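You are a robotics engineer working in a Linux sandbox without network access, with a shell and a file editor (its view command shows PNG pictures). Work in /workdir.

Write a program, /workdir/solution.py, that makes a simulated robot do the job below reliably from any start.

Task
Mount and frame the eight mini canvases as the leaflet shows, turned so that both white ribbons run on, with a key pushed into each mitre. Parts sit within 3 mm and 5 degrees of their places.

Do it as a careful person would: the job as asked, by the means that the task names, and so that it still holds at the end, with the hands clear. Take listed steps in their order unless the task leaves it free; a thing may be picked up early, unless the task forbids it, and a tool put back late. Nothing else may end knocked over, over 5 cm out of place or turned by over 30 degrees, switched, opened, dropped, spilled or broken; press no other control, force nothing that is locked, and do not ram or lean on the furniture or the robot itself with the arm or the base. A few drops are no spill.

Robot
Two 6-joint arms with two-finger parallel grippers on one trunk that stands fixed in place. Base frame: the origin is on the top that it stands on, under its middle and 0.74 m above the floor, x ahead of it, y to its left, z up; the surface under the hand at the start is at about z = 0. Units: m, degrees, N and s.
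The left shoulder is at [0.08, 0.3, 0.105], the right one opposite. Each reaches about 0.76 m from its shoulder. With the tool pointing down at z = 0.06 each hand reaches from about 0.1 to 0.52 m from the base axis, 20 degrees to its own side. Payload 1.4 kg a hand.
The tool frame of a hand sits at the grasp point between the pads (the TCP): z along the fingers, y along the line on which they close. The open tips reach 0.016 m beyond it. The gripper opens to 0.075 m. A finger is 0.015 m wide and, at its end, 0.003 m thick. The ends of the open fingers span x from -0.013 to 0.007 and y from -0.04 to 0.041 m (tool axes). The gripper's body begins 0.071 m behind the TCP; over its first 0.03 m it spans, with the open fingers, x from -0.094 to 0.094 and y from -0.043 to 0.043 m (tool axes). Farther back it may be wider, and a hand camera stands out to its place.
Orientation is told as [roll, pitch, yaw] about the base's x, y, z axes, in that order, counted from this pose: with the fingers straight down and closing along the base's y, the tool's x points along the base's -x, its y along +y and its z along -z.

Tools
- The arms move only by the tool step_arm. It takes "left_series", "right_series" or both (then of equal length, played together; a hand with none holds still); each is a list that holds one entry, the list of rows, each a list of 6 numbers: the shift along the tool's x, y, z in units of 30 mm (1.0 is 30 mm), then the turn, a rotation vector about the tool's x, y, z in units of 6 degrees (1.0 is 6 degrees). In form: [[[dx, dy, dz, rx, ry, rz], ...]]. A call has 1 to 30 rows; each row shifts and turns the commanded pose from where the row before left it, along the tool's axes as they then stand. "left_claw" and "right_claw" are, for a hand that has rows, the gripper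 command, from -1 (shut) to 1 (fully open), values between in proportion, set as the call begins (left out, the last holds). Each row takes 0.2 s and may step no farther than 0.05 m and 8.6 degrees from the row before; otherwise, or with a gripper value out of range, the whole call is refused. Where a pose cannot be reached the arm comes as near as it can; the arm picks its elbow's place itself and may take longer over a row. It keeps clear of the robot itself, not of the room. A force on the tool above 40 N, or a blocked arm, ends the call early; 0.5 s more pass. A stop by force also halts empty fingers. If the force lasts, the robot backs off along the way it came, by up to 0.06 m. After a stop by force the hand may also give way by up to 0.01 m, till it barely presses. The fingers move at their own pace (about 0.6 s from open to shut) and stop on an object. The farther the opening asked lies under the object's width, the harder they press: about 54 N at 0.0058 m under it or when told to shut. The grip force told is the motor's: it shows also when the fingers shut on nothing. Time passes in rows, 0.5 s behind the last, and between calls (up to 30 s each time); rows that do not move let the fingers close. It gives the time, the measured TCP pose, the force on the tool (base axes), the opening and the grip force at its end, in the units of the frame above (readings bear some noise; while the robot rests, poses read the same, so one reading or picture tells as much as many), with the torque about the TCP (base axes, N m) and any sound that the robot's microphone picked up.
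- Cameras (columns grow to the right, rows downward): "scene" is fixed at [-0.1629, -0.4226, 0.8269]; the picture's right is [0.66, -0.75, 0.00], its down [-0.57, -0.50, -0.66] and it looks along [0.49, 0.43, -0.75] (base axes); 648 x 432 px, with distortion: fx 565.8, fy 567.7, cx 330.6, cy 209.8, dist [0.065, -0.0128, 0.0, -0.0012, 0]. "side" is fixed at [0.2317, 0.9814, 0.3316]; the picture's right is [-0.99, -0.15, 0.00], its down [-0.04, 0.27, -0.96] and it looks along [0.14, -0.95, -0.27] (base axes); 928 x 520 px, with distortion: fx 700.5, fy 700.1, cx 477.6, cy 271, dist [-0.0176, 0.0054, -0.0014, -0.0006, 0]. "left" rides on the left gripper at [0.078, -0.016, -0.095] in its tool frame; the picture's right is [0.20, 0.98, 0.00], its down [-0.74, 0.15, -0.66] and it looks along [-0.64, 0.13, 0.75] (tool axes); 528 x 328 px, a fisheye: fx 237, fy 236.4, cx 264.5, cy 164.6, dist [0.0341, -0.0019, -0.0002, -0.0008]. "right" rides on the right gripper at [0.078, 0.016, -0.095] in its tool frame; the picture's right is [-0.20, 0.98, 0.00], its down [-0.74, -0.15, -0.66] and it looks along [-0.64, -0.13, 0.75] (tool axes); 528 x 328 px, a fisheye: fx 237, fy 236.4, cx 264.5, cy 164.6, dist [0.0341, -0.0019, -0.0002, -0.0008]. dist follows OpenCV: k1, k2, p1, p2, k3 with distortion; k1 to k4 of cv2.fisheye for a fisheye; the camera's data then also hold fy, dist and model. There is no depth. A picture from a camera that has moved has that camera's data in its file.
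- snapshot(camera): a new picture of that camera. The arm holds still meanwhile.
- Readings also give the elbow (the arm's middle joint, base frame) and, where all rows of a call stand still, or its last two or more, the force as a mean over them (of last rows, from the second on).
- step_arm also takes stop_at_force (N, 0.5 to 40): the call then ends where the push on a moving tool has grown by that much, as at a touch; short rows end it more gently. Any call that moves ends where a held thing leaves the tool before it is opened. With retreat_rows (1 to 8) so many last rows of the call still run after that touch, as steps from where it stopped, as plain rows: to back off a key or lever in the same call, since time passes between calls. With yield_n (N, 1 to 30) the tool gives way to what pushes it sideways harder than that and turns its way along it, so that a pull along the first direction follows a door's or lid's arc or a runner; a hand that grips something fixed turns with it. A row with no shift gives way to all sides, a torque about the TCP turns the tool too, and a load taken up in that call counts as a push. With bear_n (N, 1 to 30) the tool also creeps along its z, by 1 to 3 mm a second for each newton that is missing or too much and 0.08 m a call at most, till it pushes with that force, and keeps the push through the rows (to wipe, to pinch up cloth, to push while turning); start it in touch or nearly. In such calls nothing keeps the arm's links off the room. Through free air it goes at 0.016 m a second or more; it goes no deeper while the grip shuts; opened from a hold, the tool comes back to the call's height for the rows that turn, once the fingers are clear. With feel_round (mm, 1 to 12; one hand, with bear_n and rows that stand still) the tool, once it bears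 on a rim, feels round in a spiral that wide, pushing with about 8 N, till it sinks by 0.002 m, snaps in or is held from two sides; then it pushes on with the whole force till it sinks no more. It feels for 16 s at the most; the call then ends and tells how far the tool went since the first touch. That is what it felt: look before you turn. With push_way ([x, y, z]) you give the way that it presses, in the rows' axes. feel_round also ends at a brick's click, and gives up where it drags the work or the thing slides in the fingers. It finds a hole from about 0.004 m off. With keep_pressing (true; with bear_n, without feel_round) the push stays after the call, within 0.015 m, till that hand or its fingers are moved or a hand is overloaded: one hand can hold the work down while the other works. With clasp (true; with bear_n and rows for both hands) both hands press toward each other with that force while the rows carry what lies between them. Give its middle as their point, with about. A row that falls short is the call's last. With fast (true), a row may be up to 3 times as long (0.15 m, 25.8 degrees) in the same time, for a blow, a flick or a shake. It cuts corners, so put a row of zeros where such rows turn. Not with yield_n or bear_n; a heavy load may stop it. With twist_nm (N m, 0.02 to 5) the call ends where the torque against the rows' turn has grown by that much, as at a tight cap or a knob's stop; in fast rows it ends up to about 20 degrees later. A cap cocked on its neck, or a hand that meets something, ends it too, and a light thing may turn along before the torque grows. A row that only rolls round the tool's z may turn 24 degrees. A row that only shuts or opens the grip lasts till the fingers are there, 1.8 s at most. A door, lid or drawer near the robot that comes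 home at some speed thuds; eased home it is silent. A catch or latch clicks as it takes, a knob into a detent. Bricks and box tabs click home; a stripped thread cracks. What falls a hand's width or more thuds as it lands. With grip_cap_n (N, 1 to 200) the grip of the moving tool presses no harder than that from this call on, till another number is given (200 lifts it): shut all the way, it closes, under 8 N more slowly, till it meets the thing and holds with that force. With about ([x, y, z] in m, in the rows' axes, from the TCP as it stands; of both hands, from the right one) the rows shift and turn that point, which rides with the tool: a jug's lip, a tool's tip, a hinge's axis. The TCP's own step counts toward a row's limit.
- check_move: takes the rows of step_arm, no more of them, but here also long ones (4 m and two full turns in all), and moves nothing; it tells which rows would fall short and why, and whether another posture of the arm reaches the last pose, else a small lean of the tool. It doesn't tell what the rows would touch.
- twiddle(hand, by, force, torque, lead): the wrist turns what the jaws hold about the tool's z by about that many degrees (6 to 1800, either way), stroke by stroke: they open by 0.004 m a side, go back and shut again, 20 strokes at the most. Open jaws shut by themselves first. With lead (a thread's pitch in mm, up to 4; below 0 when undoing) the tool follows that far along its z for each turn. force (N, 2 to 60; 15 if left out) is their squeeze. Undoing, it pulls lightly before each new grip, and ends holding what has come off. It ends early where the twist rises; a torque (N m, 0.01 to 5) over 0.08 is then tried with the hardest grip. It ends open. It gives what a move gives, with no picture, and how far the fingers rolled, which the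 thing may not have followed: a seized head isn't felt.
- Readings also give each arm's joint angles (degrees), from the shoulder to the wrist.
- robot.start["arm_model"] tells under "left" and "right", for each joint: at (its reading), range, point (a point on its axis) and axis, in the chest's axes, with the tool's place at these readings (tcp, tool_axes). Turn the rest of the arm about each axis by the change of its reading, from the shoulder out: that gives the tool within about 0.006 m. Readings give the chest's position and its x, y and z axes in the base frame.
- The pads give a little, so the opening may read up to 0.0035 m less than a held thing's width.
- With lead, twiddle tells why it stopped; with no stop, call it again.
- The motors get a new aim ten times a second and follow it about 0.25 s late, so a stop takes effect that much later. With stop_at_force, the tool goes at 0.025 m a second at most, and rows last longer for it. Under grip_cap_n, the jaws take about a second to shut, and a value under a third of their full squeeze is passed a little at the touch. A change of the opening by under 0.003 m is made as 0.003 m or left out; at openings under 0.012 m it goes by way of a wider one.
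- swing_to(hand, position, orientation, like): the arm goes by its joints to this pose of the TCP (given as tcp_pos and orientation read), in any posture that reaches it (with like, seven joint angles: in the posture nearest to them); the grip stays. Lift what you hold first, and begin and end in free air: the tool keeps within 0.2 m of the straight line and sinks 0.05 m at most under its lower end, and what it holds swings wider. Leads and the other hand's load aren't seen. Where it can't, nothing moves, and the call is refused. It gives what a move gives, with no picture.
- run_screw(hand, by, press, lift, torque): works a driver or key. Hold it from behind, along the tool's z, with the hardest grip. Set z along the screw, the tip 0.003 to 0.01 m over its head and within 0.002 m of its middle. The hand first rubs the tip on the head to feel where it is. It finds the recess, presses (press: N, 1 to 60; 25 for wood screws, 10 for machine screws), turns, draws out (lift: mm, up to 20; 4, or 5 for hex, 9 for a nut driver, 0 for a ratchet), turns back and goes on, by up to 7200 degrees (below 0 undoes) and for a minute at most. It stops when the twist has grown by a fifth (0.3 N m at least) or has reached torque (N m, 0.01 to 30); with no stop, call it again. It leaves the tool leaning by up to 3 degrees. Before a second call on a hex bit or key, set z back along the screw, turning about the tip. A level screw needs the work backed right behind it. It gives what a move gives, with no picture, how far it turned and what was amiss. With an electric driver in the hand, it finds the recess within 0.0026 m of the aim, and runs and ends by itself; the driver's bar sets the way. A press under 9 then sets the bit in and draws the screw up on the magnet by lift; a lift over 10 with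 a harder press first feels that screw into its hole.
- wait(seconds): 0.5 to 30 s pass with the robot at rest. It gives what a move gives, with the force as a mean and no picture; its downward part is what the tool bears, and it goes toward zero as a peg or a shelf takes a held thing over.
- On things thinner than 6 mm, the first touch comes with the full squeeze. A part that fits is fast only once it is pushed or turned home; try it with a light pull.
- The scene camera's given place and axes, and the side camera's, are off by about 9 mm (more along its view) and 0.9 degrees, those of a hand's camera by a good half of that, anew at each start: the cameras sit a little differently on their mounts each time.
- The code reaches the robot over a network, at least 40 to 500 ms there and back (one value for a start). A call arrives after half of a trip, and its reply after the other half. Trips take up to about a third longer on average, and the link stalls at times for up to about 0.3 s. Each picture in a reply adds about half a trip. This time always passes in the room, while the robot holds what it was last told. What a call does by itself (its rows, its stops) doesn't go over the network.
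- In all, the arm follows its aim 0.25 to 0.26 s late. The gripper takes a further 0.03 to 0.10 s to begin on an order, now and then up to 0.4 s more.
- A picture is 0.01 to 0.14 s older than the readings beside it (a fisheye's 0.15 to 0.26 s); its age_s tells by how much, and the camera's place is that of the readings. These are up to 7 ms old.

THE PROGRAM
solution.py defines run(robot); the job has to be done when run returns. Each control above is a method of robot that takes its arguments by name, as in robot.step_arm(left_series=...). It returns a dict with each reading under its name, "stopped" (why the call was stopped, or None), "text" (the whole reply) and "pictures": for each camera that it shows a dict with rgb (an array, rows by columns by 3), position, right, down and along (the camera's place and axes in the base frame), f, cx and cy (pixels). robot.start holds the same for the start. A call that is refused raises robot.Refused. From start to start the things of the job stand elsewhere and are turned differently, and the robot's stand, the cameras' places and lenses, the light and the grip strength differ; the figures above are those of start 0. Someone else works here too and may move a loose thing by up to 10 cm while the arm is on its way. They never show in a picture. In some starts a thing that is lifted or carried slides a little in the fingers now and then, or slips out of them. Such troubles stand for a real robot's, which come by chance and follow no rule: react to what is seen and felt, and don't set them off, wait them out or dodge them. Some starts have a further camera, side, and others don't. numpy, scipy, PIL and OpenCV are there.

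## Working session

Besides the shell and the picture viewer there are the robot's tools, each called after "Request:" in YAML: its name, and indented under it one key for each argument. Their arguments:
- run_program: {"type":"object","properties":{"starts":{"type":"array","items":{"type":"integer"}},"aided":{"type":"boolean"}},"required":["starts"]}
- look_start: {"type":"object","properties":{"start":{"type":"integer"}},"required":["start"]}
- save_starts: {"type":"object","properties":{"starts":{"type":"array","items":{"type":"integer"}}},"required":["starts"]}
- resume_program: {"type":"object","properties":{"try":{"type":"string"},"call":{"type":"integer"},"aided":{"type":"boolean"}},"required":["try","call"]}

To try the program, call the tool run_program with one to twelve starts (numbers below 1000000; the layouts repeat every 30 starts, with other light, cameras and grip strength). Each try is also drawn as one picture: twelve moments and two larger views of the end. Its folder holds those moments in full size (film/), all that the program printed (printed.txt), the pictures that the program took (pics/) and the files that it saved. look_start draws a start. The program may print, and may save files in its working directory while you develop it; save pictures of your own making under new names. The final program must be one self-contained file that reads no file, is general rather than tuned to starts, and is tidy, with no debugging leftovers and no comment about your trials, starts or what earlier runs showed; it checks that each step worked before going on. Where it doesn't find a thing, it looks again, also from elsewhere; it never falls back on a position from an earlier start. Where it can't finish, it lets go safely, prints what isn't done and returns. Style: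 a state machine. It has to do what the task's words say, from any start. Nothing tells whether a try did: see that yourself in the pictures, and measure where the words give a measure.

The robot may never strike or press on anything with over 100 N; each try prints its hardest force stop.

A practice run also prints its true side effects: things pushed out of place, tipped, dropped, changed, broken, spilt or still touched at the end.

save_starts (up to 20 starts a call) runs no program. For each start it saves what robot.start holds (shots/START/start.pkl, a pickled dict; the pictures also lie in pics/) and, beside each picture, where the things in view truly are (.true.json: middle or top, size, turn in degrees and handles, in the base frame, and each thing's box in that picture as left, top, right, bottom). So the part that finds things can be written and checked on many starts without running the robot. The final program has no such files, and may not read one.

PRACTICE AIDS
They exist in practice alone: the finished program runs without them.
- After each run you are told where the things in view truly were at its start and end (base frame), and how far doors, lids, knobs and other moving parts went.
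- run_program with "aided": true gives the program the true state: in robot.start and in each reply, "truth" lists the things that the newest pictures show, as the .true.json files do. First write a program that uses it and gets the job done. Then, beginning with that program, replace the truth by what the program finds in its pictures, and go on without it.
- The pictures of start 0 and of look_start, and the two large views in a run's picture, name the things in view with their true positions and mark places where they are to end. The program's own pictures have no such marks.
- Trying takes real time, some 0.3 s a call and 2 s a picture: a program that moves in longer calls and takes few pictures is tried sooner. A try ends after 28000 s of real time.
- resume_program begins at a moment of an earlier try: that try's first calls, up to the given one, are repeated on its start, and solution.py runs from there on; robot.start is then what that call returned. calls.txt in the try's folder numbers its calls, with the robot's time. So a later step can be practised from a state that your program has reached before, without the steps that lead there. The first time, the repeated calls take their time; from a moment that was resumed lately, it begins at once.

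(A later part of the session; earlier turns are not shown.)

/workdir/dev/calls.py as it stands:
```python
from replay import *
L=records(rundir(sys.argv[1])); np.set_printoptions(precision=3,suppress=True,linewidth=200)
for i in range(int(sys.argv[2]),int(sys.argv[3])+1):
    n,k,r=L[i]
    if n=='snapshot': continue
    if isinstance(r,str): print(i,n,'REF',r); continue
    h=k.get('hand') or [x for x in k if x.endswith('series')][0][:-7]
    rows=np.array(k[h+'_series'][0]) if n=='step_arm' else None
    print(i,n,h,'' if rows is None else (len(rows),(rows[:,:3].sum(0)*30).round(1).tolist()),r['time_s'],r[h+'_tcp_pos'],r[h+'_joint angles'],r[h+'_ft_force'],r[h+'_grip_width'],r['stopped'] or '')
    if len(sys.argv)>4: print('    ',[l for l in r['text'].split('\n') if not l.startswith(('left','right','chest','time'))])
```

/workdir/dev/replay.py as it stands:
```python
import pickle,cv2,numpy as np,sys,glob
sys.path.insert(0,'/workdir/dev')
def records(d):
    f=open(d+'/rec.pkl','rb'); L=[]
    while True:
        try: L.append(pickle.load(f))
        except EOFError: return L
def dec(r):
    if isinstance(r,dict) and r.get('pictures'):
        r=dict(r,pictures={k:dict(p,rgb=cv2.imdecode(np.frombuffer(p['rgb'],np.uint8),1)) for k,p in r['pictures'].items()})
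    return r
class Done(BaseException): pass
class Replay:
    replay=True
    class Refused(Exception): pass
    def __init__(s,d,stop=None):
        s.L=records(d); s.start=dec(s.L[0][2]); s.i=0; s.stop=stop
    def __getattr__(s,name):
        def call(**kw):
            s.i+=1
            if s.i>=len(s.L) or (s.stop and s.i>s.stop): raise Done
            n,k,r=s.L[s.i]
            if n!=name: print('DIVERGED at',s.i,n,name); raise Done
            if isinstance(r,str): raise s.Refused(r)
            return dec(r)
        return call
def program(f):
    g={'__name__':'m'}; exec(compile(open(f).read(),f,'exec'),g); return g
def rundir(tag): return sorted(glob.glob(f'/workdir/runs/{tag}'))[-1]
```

```bash
cd /workdir && cat src/g_scene.py src/i_hands.py
```

```text
# --------------------------------------------------------------------------------------
# The scene: the board and the parts, followed with the hand cameras
# --------------------------------------------------------------------------------------

ON_TABLE = spread((0, 0, 0.2), (0.08, 0.08, 0))
MODEL_ERROR = spread(0.07, 0.05)


def lying(shift_mm, turn_deg):
    """The covariance of a thing that lies on the table."""
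    return ON_TABLE + spread((shift_mm, shift_mm, 0), (0, 0, turn_deg))


def sight_line(part):
    """The direction from a held part to the hand's camera, in the part's axes."""
    return unit(apply(inv(part.pose), part.holder.mount[:3, 3]) - (0, 0, part.size[2] / 2))


def model_error(body):
    """The size that a key seems to have changes too much with the light to tell its distance better than the grip."""
    distance = np.r_[0.005 * sight_line(body), 0, 0, 0] if body.holder and body.kind == "key" else np.zeros(6)
    return MODEL_ERROR + np.outer(distance, distance)


class Part(Body):
    """`seat` is its place in the board's axes, from the time that it has been put there.

    `roll` tells by how many quarter turns it lies off upright. Its shape, size and pose go by the face that is down.
    """

    def __init__(self, belief, kind, colour=None):
        super().__init__(belief)
        self.kind, self.colour, self.seat = kind, colour, None
        self.material = colour or kind.split()[-1]
        self.name = f"{colour} canvas" if colour else kind
        self.setbacks = self.detours = self.absences = self.doubts = self.slot_votes = self.slot_looks = 0
        self.lay(0)

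    def lay(self, roll):
        self.roll = roll % (2 if self.kind == "key" else 4)
        self.shape, self.size, self.upright_axes = part_model(self.kind, self.colour, self.roll)

    def turn_over(self):
        """Takes a bar to lie just as it does, but with its slots in the opposite face."""
        self.lay(2 - self.roll)
        self.turn_round(-self.slot_votes)

    def turn_round(self, slot_votes=0):
        """Takes a bar to lie where it does, but end for end."""
        self.pose, self.seat, self.slot_votes = self.pose @ turn(2, np.pi), None, slot_votes
        rates = np.eye(len(self.belief.covariance))[self.block]
        self.belief.derive(self, carry_over(turn(2, np.pi)) @ rates)

    def box(self, T=None):
        x, y, height = self.size
        return (self.place() if T is None else T) @ shift(z=height / 2), (x, y, height / 2)


class Scene:
    def __init__(self, robot):
        self.robot, self.belief = robot, Belief()
        self.arms = [Arm(robot, name, self.belief) for name in ("left", "right")]
        self.board = Body(self.belief, board_shape())
        self.leaflet_places = LEAFLET_PLACES
        self.parts = [Part(self.belief, "canvas", colour) for colour in COLOURS]
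        self.parts += [Part(self.belief, kind) for kind in ["long bar"] * 2 + ["short bar"] * 2 + ["key"] * 4]

    def other(self, arm):
        return self.arms[arm is self.arms[0]]

    def known(self):
        return [body for body in [self.board] + self.parts if body.pose is not None]

    def free_seats(self, part):
        """The seats that no other part has been put on or lies on."""
        board = self.board.pose
        taken = [(other.pose if other.seat is None else board @ other.seat)[:3, 3] for other in self.parts
                 if other.name == part.name and other is not part and other.pose is not None]
        return [seat for seat in seats(part.kind, part.colour)
                if all(np.linalg.norm((board @ seat)[:3, 3] - p) > 0.015 for p in taken)]

    def seat_under(self, part, shift_mm, turn_deg):
        """The seat that a part lies on, give or take so much, or None."""
        for seat in () if part.roll else self.free_seats(part):
            error = to_vector(inv(self.board.pose @ seat) @ part.pose)
            if np.linalg.norm(error[:3]) < shift_mm * MM and np.linalg.norm(error[3:]) < turn_deg * DEG:
                return seat
        return None

    def snapshot(self, arm):
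        picture = Picture(self.robot.snapshot(camera=arm.name)["pictures"][arm.name])
        picture.pose = arm.camera()
        return picture

    def find_mount(self, arm, picture):
        """Finds how the camera sits on the hand from the outline of the open fingers."""
        picture.pose = arm.nominal_mount
        lever = carry_over(arm.nominal_mount)
        fit = Fit(picture, [(hand_shape(FULL_OPENING), np.eye(4))], lever @ spread((3, 3, 6), 0.35) @ lever.T)
        if fit.shares[0] > 0.6:
            arm.mount = inv(fit.pose()) @ arm.nominal_mount
        return fit.shares[0] > 0.6

    def hiding(self, arm, but=()):
        """What may hide things from this arm's camera."""
        things = [(hand_shape(round(arm.finger_gap(), 4)), arm.tool())]
        things += [(shade_shape(), T) for T in self.shaded_slots(arm)]
        return things + [(body.shape, body.place()) for body in self.known() if body not in but]

    def shaded_slots(self, arm):
        """The floors of the slots that this arm holds a key close over."""
        if not arm.load or arm.load.kind != "key":
            return []
        return [T for T in self.board.pose @ seats("key")[::2] if np.linalg.norm((arm.load.place() - T)[:3, 3]) < 0.025]

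    def match(self, arm, picture, bodies):
        picture.pose = arm.camera()
        rates = np.vstack([motion_rates(body, body.place()) - motion_rates(arm, body.place()) for body in bodies])
        covariance = rates @ self.belief.covariance @ rates.T + block_diag(*map(model_error, bodies))
        return rates, Fit(picture, [(body.shape, body.place()) for body in bodies], covariance,
                          self.hiding(arm, bodies))

    def observe(self, arm, picture, bodies, least=0.45):
        """Corrects the belief with those of the bodies that the picture shows, and returns them."""
        bodies, settled = list(bodies), False
        while bodies:
            rates, fit = self.match(arm, picture, bodies)
            shown = [body for body, share, count in zip(bodies, fit.shares, fit.counts) if share > least and count > 7]
            if not shown:
                break
            if len(shown) < len(fit.outlines):
                bodies = shown
                continue
            settled = settled or abs(fit.motion.reshape(-1, 6) / np.repeat((2 * MM, DEG), 3)).max() < 1
            self.belief.update(rates, fit, firm=settled)
            if settled:
                return shown
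            settled = True
        return []

    def recheck(self, arm, picture, part, leeway):
        """Tells whether the part has plainly moved, by no more than the leeway; the belief then goes with it."""
        _, tight = self.match(arm, picture, [part])
        loose = Fit(picture, tight.bodies, tight.covariance + leeway, tight.others)
        doubt = tight.covariance + np.linalg.solve(loose.covariance @ loose.information + np.eye(6), loose.covariance)
        surprise = loose.motion @ np.linalg.solve(doubt, loose.motion)
        moved = surprise > 30 and loose.counts[0] > 12 and loose.shares[0] > max(0.55, tight.shares[0] - 0.02)
        if moved:
            part.correct(loose.motion)
            self.belief.loosen(part, leeway / 4)
        return moved

    def nearby(self, arm, reach=0.24):
        """The known things near a hand's camera."""
        camera = arm.camera()[:3, 3]
        near = [part for part in self.parts if part.pose is not None
                and box_distance(camera[None], [part.box()])[0] < reach]
        return [self.board] + near


def box_distance(points, boxes):
    """How far each point is from the nearest of the (pose, half sizes) boxes."""
    frames, halves = np.array([T for T, _ in boxes]), np.array([half for _, half in boxes])
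    local = points @ frames[:, :3, :3] - frames[:, None, :3, 3] @ frames[:, :3, :3]
    beyond = abs(local) - halves[:, None]
    return (np.sqrt((np.maximum(beyond, 0) ** 2).sum(-1)) + np.minimum(beyond.max(-1), 0)).min(0)


# --------------------------------------------------------------------------------------
# Taking, carrying and letting go
# --------------------------------------------------------------------------------------

# How a part may sit, slide, yield to a push and creep between the pads (tool axes).
FRESH_GRIP = spread((0.7, 0.3, 0.5), (0.5, 0.8, 0.4))
SLIDE = spread((3, 0.1, 3), (0.3, 6, 0.3))
YIELD = spread((0.3, 0.1, 0.3), (0.2, 0.5, 0.2))
CREEP = spread(0.05, 0.05)


def travel(scene, arm, goal, opening=None):
    """Takes the arm through the air to the joint angles `goal`."""
    load = load_balls(arm.load, arm.load.pose) if arm.load else np.zeros((0, 4))
    path = None if np.isnan(goal).any() else Room(scene, arm).way(
        arm.q, goal, max(arm.finger_gap(), opening or 0), load)
    if path is None:
        raise NoWay
    arm.follow(path, 1.0, opening)


def park(scene, arm):
    if abs(arm.q - PARKED).max() > 8 * DEG:
        travel(scene, arm, PARKED)


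def look(scene, arm, play=CREEP):
    """Takes a picture, corrects the belief with the things that it shows, and returns them."""
    picture = scene.snapshot(arm)
    if arm.load:
        scene.belief.loosen(arm.load, in_hand(arm.load.pose, play))
    if arm.load and not scene.shaded_slots(arm):  # a slot's rim is easily taken for the key's edge
        scene.recheck(arm, picture, arm.load, in_hand(arm.load.pose, SLIDE))
    return scene.observe(arm, picture, scene.nearby(arm))


def attach(arm, part):
    """The pads centre the part and, unless the grip is skew, lay its faces against theirs."""
    held = inv(arm.tool()) @ part.place()
    square = is_square(part, inv(held))
    if square:
        axis, pinch = held[:3, abs(held[1, :3]).argmax()], apply(inv(held), PINCH)
        held[:3, :3] = Rotation.from_rotvec(np.cross(axis, (0, np.sign(axis[1]), 0))).as_matrix() @ held[:3, :3]
        held[:3, 3] = PINCH - held[:3, :3] @ pinch
    held[1, 3] -= apply(held, (0, 0, part.size[2] / 2))[1]
    part.assume(held, in_hand(held, FRESH_GRIP) + (0 if square else spread((1.5, 1.5, 0.5), (4, 4, 10))))
    part.holder, arm.load = arm, part


def in_hand(held, covariance):
    """A covariance, told about the pads in the tool's axes, in the axes of the held part."""
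    lever = carry_over(inv(held) @ pose(PINCH))
    return lever @ covariance @ lever.T


def correct_distance(part, higher):
    """A touch has shown a held part to be higher than believed. Pictures leave only its distance that unsure."""
    sight = sight_line(part)
    rate = part.place()[2, :3] @ sight
    part.correct(np.r_[sight * np.clip(higher, -0.0025, 0.0025) * rate / (rate ** 2 + 0.1), 0, 0, 0])


def detach(arm, covariance):
    part, arm.load = arm.load, None
    part.assume(part.place(), covariance, arm)


# --------------------------------------------------------------------------------------
# Aiming. The last millimetres are gone by the shoulder alone, while friction locks the
# other joints, so where the part will land is known before it touches
# --------------------------------------------------------------------------------------

LEVER = {"canvas": 0.025, "long bar": 0.09, "short bar": 0.035, "key": 0.012}  # of what has to fit
SMALLEST_NUDGE = np.array([0.10, np.inf, 0.3, 0.09, 0.04, 0.04]) * DEG


def landing(arm, target):
    """Where the held part comes down if only the shoulder moves.

    Gives its error in the axes of `target`, how each joint changes that, and the shoulder's turn.
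    """
    T = arm.load.place()
    rates = block_diag(target[:3, :3].T, target[:3, :3].T) @ jacobian(arm.q + arm.state[:6], arm.side, T[:3, 3])
    error, arc = to_vector(inv(target) @ T), rates[:, 1] / rates[2, 1]
    return error - arc * error[2], rates - np.outer(arc, rates[2]), -error[2] / rates[2, 1]


def miss(part, error):
    return np.linalg.norm(error[:2]) + 0.7 * LEVER[part.kind] * abs(error[5])


def best_nudge(part, error, rates):
    """The change of the joints that best takes an error away, without steps too small to be made."""
    weights = np.array([1, 1, 0, 0.012, 0.012, LEVER[part.kind]])
    A, b, options = rates * weights[:, None], -error * weights, []
    for used in itertools.product((False, True), (False,), *[(False, True)] * 4):
        used, change = np.array(used), np.zeros(6)
        if used.any():
            change[used] = np.linalg.solve(A[:, used].T @ A[:, used] + 1e-5 * np.eye(used.sum()), A[:, used].T @ b)
            scatter = ((SMALLEST_NUDGE[used] + 0.2 * abs(change[used])) * np.linalg.norm(A[:, used], axis=0)) ** 2
            options.append((((A @ change - b) ** 2).sum() + 0.5 * scatter.sum(), change))
    return min(options, key=lambda option: option[0])[1]


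def above(arm, target, height):
    """The joints from which the shoulder alone brings the held part down by `height` to the target."""
    q = arm.joints(target @ inv(arm.load.pose))
    return q - np.eye(6)[1] * height / -jacobian(q, arm.side, target[:3, 3])[2, 1]


def dip(arm, turn_by):
    """Lowers the tool with the shoulder alone."""
    q, band = arm.q, arm.friction(arm.q)[1] * arm.trailing[0, 1]
    arm.send([q + np.eye(6)[1] * angle for angle in (0, band, band + turn_by / 2, band + turn_by, band + turn_by)])
```

```bash
cd /workdir && for s in 6 8 10; do echo "== $s"; grep -n -E "TIPPED|FORGET|found|STOP|stop|Interr|recover|LOST" runs/023_start$s/out.txt | cut -c1-200 | tail -n +17; done; cat dev/hooks.py | head -120
```

```text
== 6
31:[38 97s]    LOST short bar False
33:[40 101s]    found short bar (0.294 0.196 -0.000 y2 t0) 
35:[40 101s] TIPPED short bar 0 (0.294 0.196 -0.000 y2 t0)
50:[75 181s] TIPPED short bar 3 (0.427 -0.453 0.000 y72 t0)
55:[84 203s] !! lift Interrupted stopped in row 5 (right hand): the held thing left the tool; the commanded pose is now the measured one
56:[86 205s]    LOST long bar True
57:[87 207s] recover -> search  
58:[89 212s]    found long bar (0.466 -0.024 0.000 y-91 t1) fallen roll 0
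63:[89 212s] TIPPED long bar 0 (0.466 -0.024 0.000 y-91 t1)
74:[104 248s] TIPPED key 1 (0.163 0.015 0.000 y164 t0)
86:[120 286s] TIPPED key 1 (0.161 -0.030 0.000 y158 t0)
87:[120 286s] FORGET short bar 3 (0.427 -0.453 0.000 y72 t0)
88:[120 286s]    LOST short bar True
89:[120 286s] FORGET long bar 0 (0.467 -0.024 0.000 y-91 t1)
90:[120 286s]    LOST long bar True
91:[120 286s] FORGET key 1 (0.164 0.016 -0.000 y164 t0)
92:[120 286s]    LOST key True
93:[120 286s] FORGET key 1 (0.161 -0.030 0.000 y158 t0)
94:[120 286s]    LOST key True
96:[122 290s]    found key (0.164 0.016 0.000 y164 t0) fallen roll 1
97:[122 290s]    found key (0.161 -0.030 0.000 y159 t0) fallen roll 1
98:[122 290s]    found short bar (0.462 -0.074 0.005 y-95 t7) fallen roll 0
103:[127 311s]    found long bar (0.466 -0.025 0.000 y-91 t1) fallen roll 0
122:[151 344s]    LOST short bar False
165:[194 409s]    found short bar (0.339 0.322 0.039 y-0 t9) fallen roll 3
176:[205 431s]    LOST short bar False
179:[209 441s]    found short bar (0.424 0.402 0.036 y-89 t3) fallen roll 1
190:[221 467s]    LOST short bar False
223:[276 580s]    found short bar (0.445 -0.460 -0.001 y71 t1) fallen roll 0
274:[389 743s] !! set_down Interrupted stopped in row 3 (right hand): the force on the tool passed its limit at 40 N (the readings are from after the stop); the commanded pose is now the me
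275:[392 747s] recover -> search  
== 8
34:[44 109s] TIPPED short bar 3 (0.220 -0.467 -0.000 y102 t0)
84:[150 303s] TIPPED key 1 (0.159 0.017 0.000 y52 t0)
92:[168 346s] TIPPED key 1 (0.179 -0.040 0.000 y77 t0)
93:[168 346s] FORGET short bar 3 (0.220 -0.467 -0.000 y103 t0)
94:[168 346s]    LOST short bar True
95:[168 346s] FORGET long bar 0 (0.130 -0.129 -0.000 y-85 t0)
96:[168 346s]    LOST long bar True
97:[168 346s] FORGET key 1 (0.160 0.017 -0.000 y52 t0)
98:[168 346s]    LOST key True
99:[168 346s] FORGET key 1 (0.179 -0.040 0.000 y77 t0)
100:[168 346s]    LOST key True
102:[171 356s]    found key (0.160 0.016 0.000 y53 t0) fallen roll 1
103:[171 356s]    found key (0.179 -0.040 0.000 y77 t0) fallen roll 1
105:[171 356s]    found long bar (0.130 -0.129 -0.000 y-85 t0) fallen roll 0
109:[174 368s]    found short bar (0.220 -0.467 -0.000 y-77 t0) fallen roll 3
== 10
68:[124 254s] TIPPED short bar 3 (0.104 -0.132 0.000 y-34 t0)
70:[128 266s]    LOST short bar False
71:[128 266s]    found short bar (0.093 -0.148 -0.000 y-34 t0) fallen roll 0
75:[128 266s] TIPPED short bar 0 (0.093 -0.148 -0.000 y-34 t0)
95:[160 340s] TIPPED long bar 3 (0.394 -0.484 0.000 y33 t0)
103:[177 386s] TIPPED key 1 (0.171 0.037 0.000 y164 t0)
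117:[195 430s] TIPPED key 1 (0.157 0.083 0.000 y143 t0)
118:[195 430s] FORGET short bar 0 (0.093 -0.149 -0.000 y-34 t0)
119:[195 430s]    LOST short bar True
120:[195 430s] FORGET long bar 3 (0.394 -0.484 0.000 y33 t0)
121:[195 430s]    LOST long bar True
122:[195 430s] FORGET key 1 (0.171 0.036 -0.000 y164 t0)
123:[195 430s]    LOST key True
124:[195 430s] FORGET key 1 (0.157 0.083 0.000 y143 t0)
125:[195 430s]    LOST key True
127:[197 435s]    found key (0.170 0.036 0.000 y164 t0) fallen roll 1
128:[197 435s]    found key (0.157 0.082 0.000 y143 t0) fallen roll 1
129:[197 435s]    found short bar (0.093 -0.148 -0.000 y-34 t0) fallen roll 0
135:[199 444s]    found long bar (0.410 -0.505 0.013 y33 t24) fallen roll 0
140:[202 449s]    LOST long bar False
142:[204 452s]    found long bar (0.439 -0.487 0.033 y34 t19) fallen roll 1
153:[216 481s]    LOST long bar False
156:[220 493s]    found long bar (0.411 -0.506 0.014 y33 t25) fallen roll 0
161:[223 499s]    LOST long bar False
164:[227 506s]    found long bar (0.405 -0.501 -0.000 y33 t0) fallen roll 0
231:[337 693s]    LOST short bar False
233:[339 696s]    found short bar (0.035 -0.099 -0.000 y-11 t0) fallen roll 0
import time as _t0
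def _wrap(cls,name,after):
    old=getattr(cls,name)
    def f(self,*a,**k):
        t=_t0.process_time()
        try: r=old(self,*a,**k)
        except Interrupted as e:
            LOG('!!',name,type(e).__name__,str(e)[:150]); raise
        after(self,r,_t0.process_time()-t,*a,**k); return r
    f.__name__=name; setattr(cls,name,f)
def _P(T): return 'none' if T is None else '(%.3f %.3f %.3f y%.0f t%.0f)'%(*T[:3,3],np.arctan2(T[1,0],T[0,0])/DEG,tilt_of(T)/DEG)
def _state(name):
    def after(j,r,dt):
        nx=getattr(r,'__name__',None); x=''
        if name in('choose','bring') and j.carry and j.carry.arm and nx in('approach','aim','set_down','bring'):
            c=j.carry; x='%s %s %s cost %.2f pitch %.0f %s %s sb%d'%(j.part.name,_P(j.part.place()),c.arm.name,c.cost,np.degrees(np.arccos(np.clip(-c.grip[2,2],-1,1))),'STAGE' if c.seat is None else 'seat',_P(c.goal),j.part.setbacks)+(' roll%d'%j.part.roll if j.part.roll else '')
        if name in('approach','descend') and j.part.pose is not None: x=MMD(to_vector(inv(j.grip_pose())@j.arm.tool()))
        if name=='grip': x=j.arm.opening
        if name in('aim','ease_in','press','release') and j.part.pose is not None: x='%s m%d n%d %s'%(MMD(j.seat_error()),j.misses,_N[0],j.arm.force); _N[0]=0
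        if name=='search' and nx=='search': x='missing '+','.join(p.name[:4] for p in j.scene.parts if p.pose is None)
        if name=='find_board': x=_P(j.scene.board.pose)
        if name=='inspect': x=' '.join('%s%.1f/%.1f'%(p.name[:2],np.linalg.norm(e[:3])*1e3,np.linalg.norm(e[3:])/DEG) for p in j.scene.parts if p.seat is not None for e in [to_vector(inv(j.scene.board.pose@p.seat)@p.pose)])
        if not(name=='search' and nx=='choose'): LOG(name,'->',nx,x,'(%.0fs)'%dt if dt>8 else '')
    _wrap(Job,name,after)
_N=[0]
for _n in 'wake find_board calibrate search choose examine approach descend grip lift bring set_down aim ease_in withdraw press release inspect recover'.split(): _state(_n)
_wrap(Job,'push',lambda j,r,dt,goal: LOG('   push',(goal[:3,3]*1e3).round(1),MMD(j.seat_error()),j.arm.force))
_wrap(Arm,'nudge',lambda *a:_N.__setitem__(0,_N[0]+1))
_wrap(Scene,'recheck',lambda s,r,dt,arm,pic,p,l: r and LOG('   MOVED',p.name,'held' if p.holder else _P(p.pose),MMD(to_vector(p.pose)) if p.holder else ''))
_wrap(Job,'lose',lambda s,r,dt,p,fallen=False: LOG('   LOST',p.name,fallen))
_wrap(Finder,'find',lambda s,r,dt,fallen=False: r and LOG('   found',s.part.name,_P(s.part.pose),'fallen roll %d'%s.part.roll if fallen else ''))
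_wrap(Finder,'slot_votes',lambda s,r,dt: r and LOG('   slot',s.part.name,'roll',s.part.roll,'%.1f+%.1f'%(s.part.slot_votes,r)))
_wrap(Finder,'mitre_votes',lambda s,r,dt: r and LOG('   mitres',s.part.name,r))
```

```bash
cd /workdir && sed -n 262,300p runs/023_start6/out.txt | cut -c1-200; cd dev; python calls.py 023_start6 384 393
```

```text
[353 682s] bring -> aim key (0.243 0.119 0.068 y-134 t0) left cost 0.00 pitch 10 seat (0.241 0.119 0.028 y-135 t0) sb0 
[368 698s] aim -> ease_in [ 0.03 -0.37  5.81  0.01  0.37 -0.25] m0 n5 [-0.7  1.3  0.6] 
[368 698s] ease_in -> press [ 0.03 -0.37  5.81  0.01  0.37 -0.25] m0 n0 [-0.7  1.3  0.6] 
[370 700s]    push [ 0.  0. -3.] [ 0.17 -0.20 -0.24  0.31  0.30 -0.21] [ 0.  -0.6  6.9]
[370 700s] press -> release [ 0.17 -0.20 -0.24  0.31  0.30 -0.21] m0 n0 [ 0.  -0.6  6.9] 
[373 703s] release -> choose [-0.24 -0.12 -0.04  0.25  0.24 -0.23] m0 n0 [-1.7 -0.3 -2.1] 
[373 703s] choose -> approach key (0.161 -0.030 -0.000 y158 t0) right cost 9.96 pitch 15 STAGE (0.158 -0.040 0.011 y157 t64) sb0 roll1 (9s)
[377 720s] approach -> descend [ -1.76  -0.15 -51.12  -0.28  -0.34   0.64] 
[379 723s] descend -> grip [-0.39  0.07  0.49 -0.11 -0.05 -0.41] 
[380 725s] grip -> lift 0.023 
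[382 727s] lift -> bring  
[384 732s] bring -> set_down key (0.160 -0.041 0.050 y157 t64) right cost 9.81 pitch 14 STAGE (0.158 -0.040 0.011 y157 t64) sb0 roll1 
[389 743s] !! set_down Interrupted stopped in row 3 (right hand): the force on the tool passed its limit at 40 N (the readings are from after the stop); the commanded pose is now the me
[392 747s] recover -> search  
[392 747s] choose -> approach key (0.154 -0.049 0.000 y157 t0) right cost 0.06 pitch 0 seat (0.401 -0.170 0.028 y45 t0) sb1 
[395 751s] approach -> descend [ -0.14  -0.63 -49.78   0.16  -0.15  -0.25] 
[397 754s] descend -> grip [ 0.60 -0.57 -1.18  0.14  0.17 -0.14] 
[398 756s] grip -> lift 0.023 
[400 758s] lift -> bring  
[402 764s] bring -> aim key (0.401 -0.170 0.069 y45 t1) right cost 0.02 pitch 0 seat (0.401 -0.170 0.028 y45 t0) sb1 
[411 773s] aim -> ease_in [-0.40 -0.33  8.29 -1.05  0.38 -0.17] m0 n2 [-1.8 -0.8  1. ] 
[413 775s]    push [ 0.   0.  -0.7] [-0.22 -0.08  0.16 -0.56  0.04  0.27] [0.1 0.  1.9]
[413 775s] ease_in -> press [-0.22 -0.08  0.16 -0.56  0.04  0.27] m0 n0 [0.1 0.  1.9] 
[415 777s]    push [ 0.  0. -3.] [-0.10 -0.08  0.12 -0.21 -0.23 -0.11] [0.9 0.1 3.5]
[415 777s] press -> release [-0.10 -0.08  0.12 -0.21 -0.23 -0.11] m0 n0 [0.9 0.1 3.5] 
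[418 780s] release -> choose [-0.01  0.10  0.07 -0.21 -0.36  0.09] m0 n0 [-0.2  0.4 -3. ] 
[418 780s] choose -> approach key (0.164 0.016 -0.000 y164 t0) left cost 10.09 pitch 20 STAGE (0.168 0.025 0.011 y163 t64) sb0 roll1 (8s)
[422 798s] approach -> descend [ -0.00   1.03 -48.14   0.07   0.02  -0.51] 
[426 802s] descend -> grip [ 0.26  0.65  1.20  0.14  0.01 -0.35] 
[427 804s] grip -> lift 0.023 
[429 806s] lift -> bring  
[431 810s] bring -> set_down key (0.168 0.028 0.051 y163 t64) left cost 9.81 pitch 20 STAGE (0.168 0.025 0.011 y163 t64) sb0 roll1 
[436 820s] set_down -> choose  
[436 820s] choose -> approach key (0.172 0.036 0.000 y163 t0) left cost 0.02 pitch 0 seat (0.400 0.119 0.028 y135 t0) sb0 
[439 825s] approach -> descend [  0.84   2.30 -49.96  -0.00  -0.32   0.07] 
[441 828s] descend -> grip [ 1.72 -1.78  0.73  0.41  0.41  0.33] 
[442 829s] grip -> lift 0.023 
[444 832s] lift -> bring  
[446 836s] bring -> aim key (0.401 0.121 0.071 y136 t0) left cost 0.02 pitch 1 seat (0.400 0.120 0.028 y135 t0) sb0 
385 step_arm right (12, [38.4, 1.4, 28.5]) 735.1 [0.1452, -0.0468, 0.0247] [73.6, -30.2, 0.0, 163.5, -4.7, 94.9, 4.9] [-0.1, -0.3, 2.4] 0.023 
386 step_arm right (3, [-5.7, 1.3, -1.4]) 736.6 [0.1454, -0.0466, 0.0248] [73.5, -30.1, 0.0, 163.5, -4.8, 94.8, 4.9] [1.0, -0.4, 0.0] 0.03 
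387 step_arm right (17, [-9.0, -0.5, -32.8]) 740.6 [0.1425, -0.052, 0.0306] [74.0, -33.6, 0.0, 163.4, -1.3, 95.2, 5.1] [1.0, 2.4, -2.0] 0.03 
388 step_arm right (10, [-38.8, 2.2, -9.8]) 741.7 [0.1442, -0.0459, 0.0277] [73.9, -30.6, 0.0, 162.9, -3.7, 95.0, 5.0] [0.3, 2.0, 0.3] 0.03 stopped in row 3 (right hand): the force on the tool passed its limit at 40 N (the readings are from after the stop); the commanded pose is now the measured one
389 swing_to right  742.6 [0.1444, -0.0459, 0.028] [73.9, -30.7, 0.0, 162.9, -3.8, 95.0, 5.0] [1.3, -0.1, 0.2] 0.03 
390 swing_to left  743.4 [0.2793, 0.3, 0.265] [0.3, -30.0, 0.0, 99.4, 70.0, 90.5, 0.3] [-0.7, -0.1, -0.4] 0.03 
391 swing_to right  744.3 [0.1444, -0.0458, 0.028] [73.9, -30.7, 0.0, 162.9, -3.8, 95.0, 5.0] [-0.4, -0.5, 0.9] 0.03 
392 step_arm right (9, [-39.5, 0.6, -27.8]) 746.7 [0.1448, -0.0471, 0.0667] [73.6, -36.4, 0.0, 155.4, 9.8, 94.7, 4.8] [-0.1, -0.1, -3.0] 0.03 
393 swing_to right  747.6 [0.1448, -0.0473, 0.0666] [73.6, -36.4, 0.0, 155.4, 9.8, 94.8, 4.8] [-0.2, 0.1, 0.6] 0.03 
```

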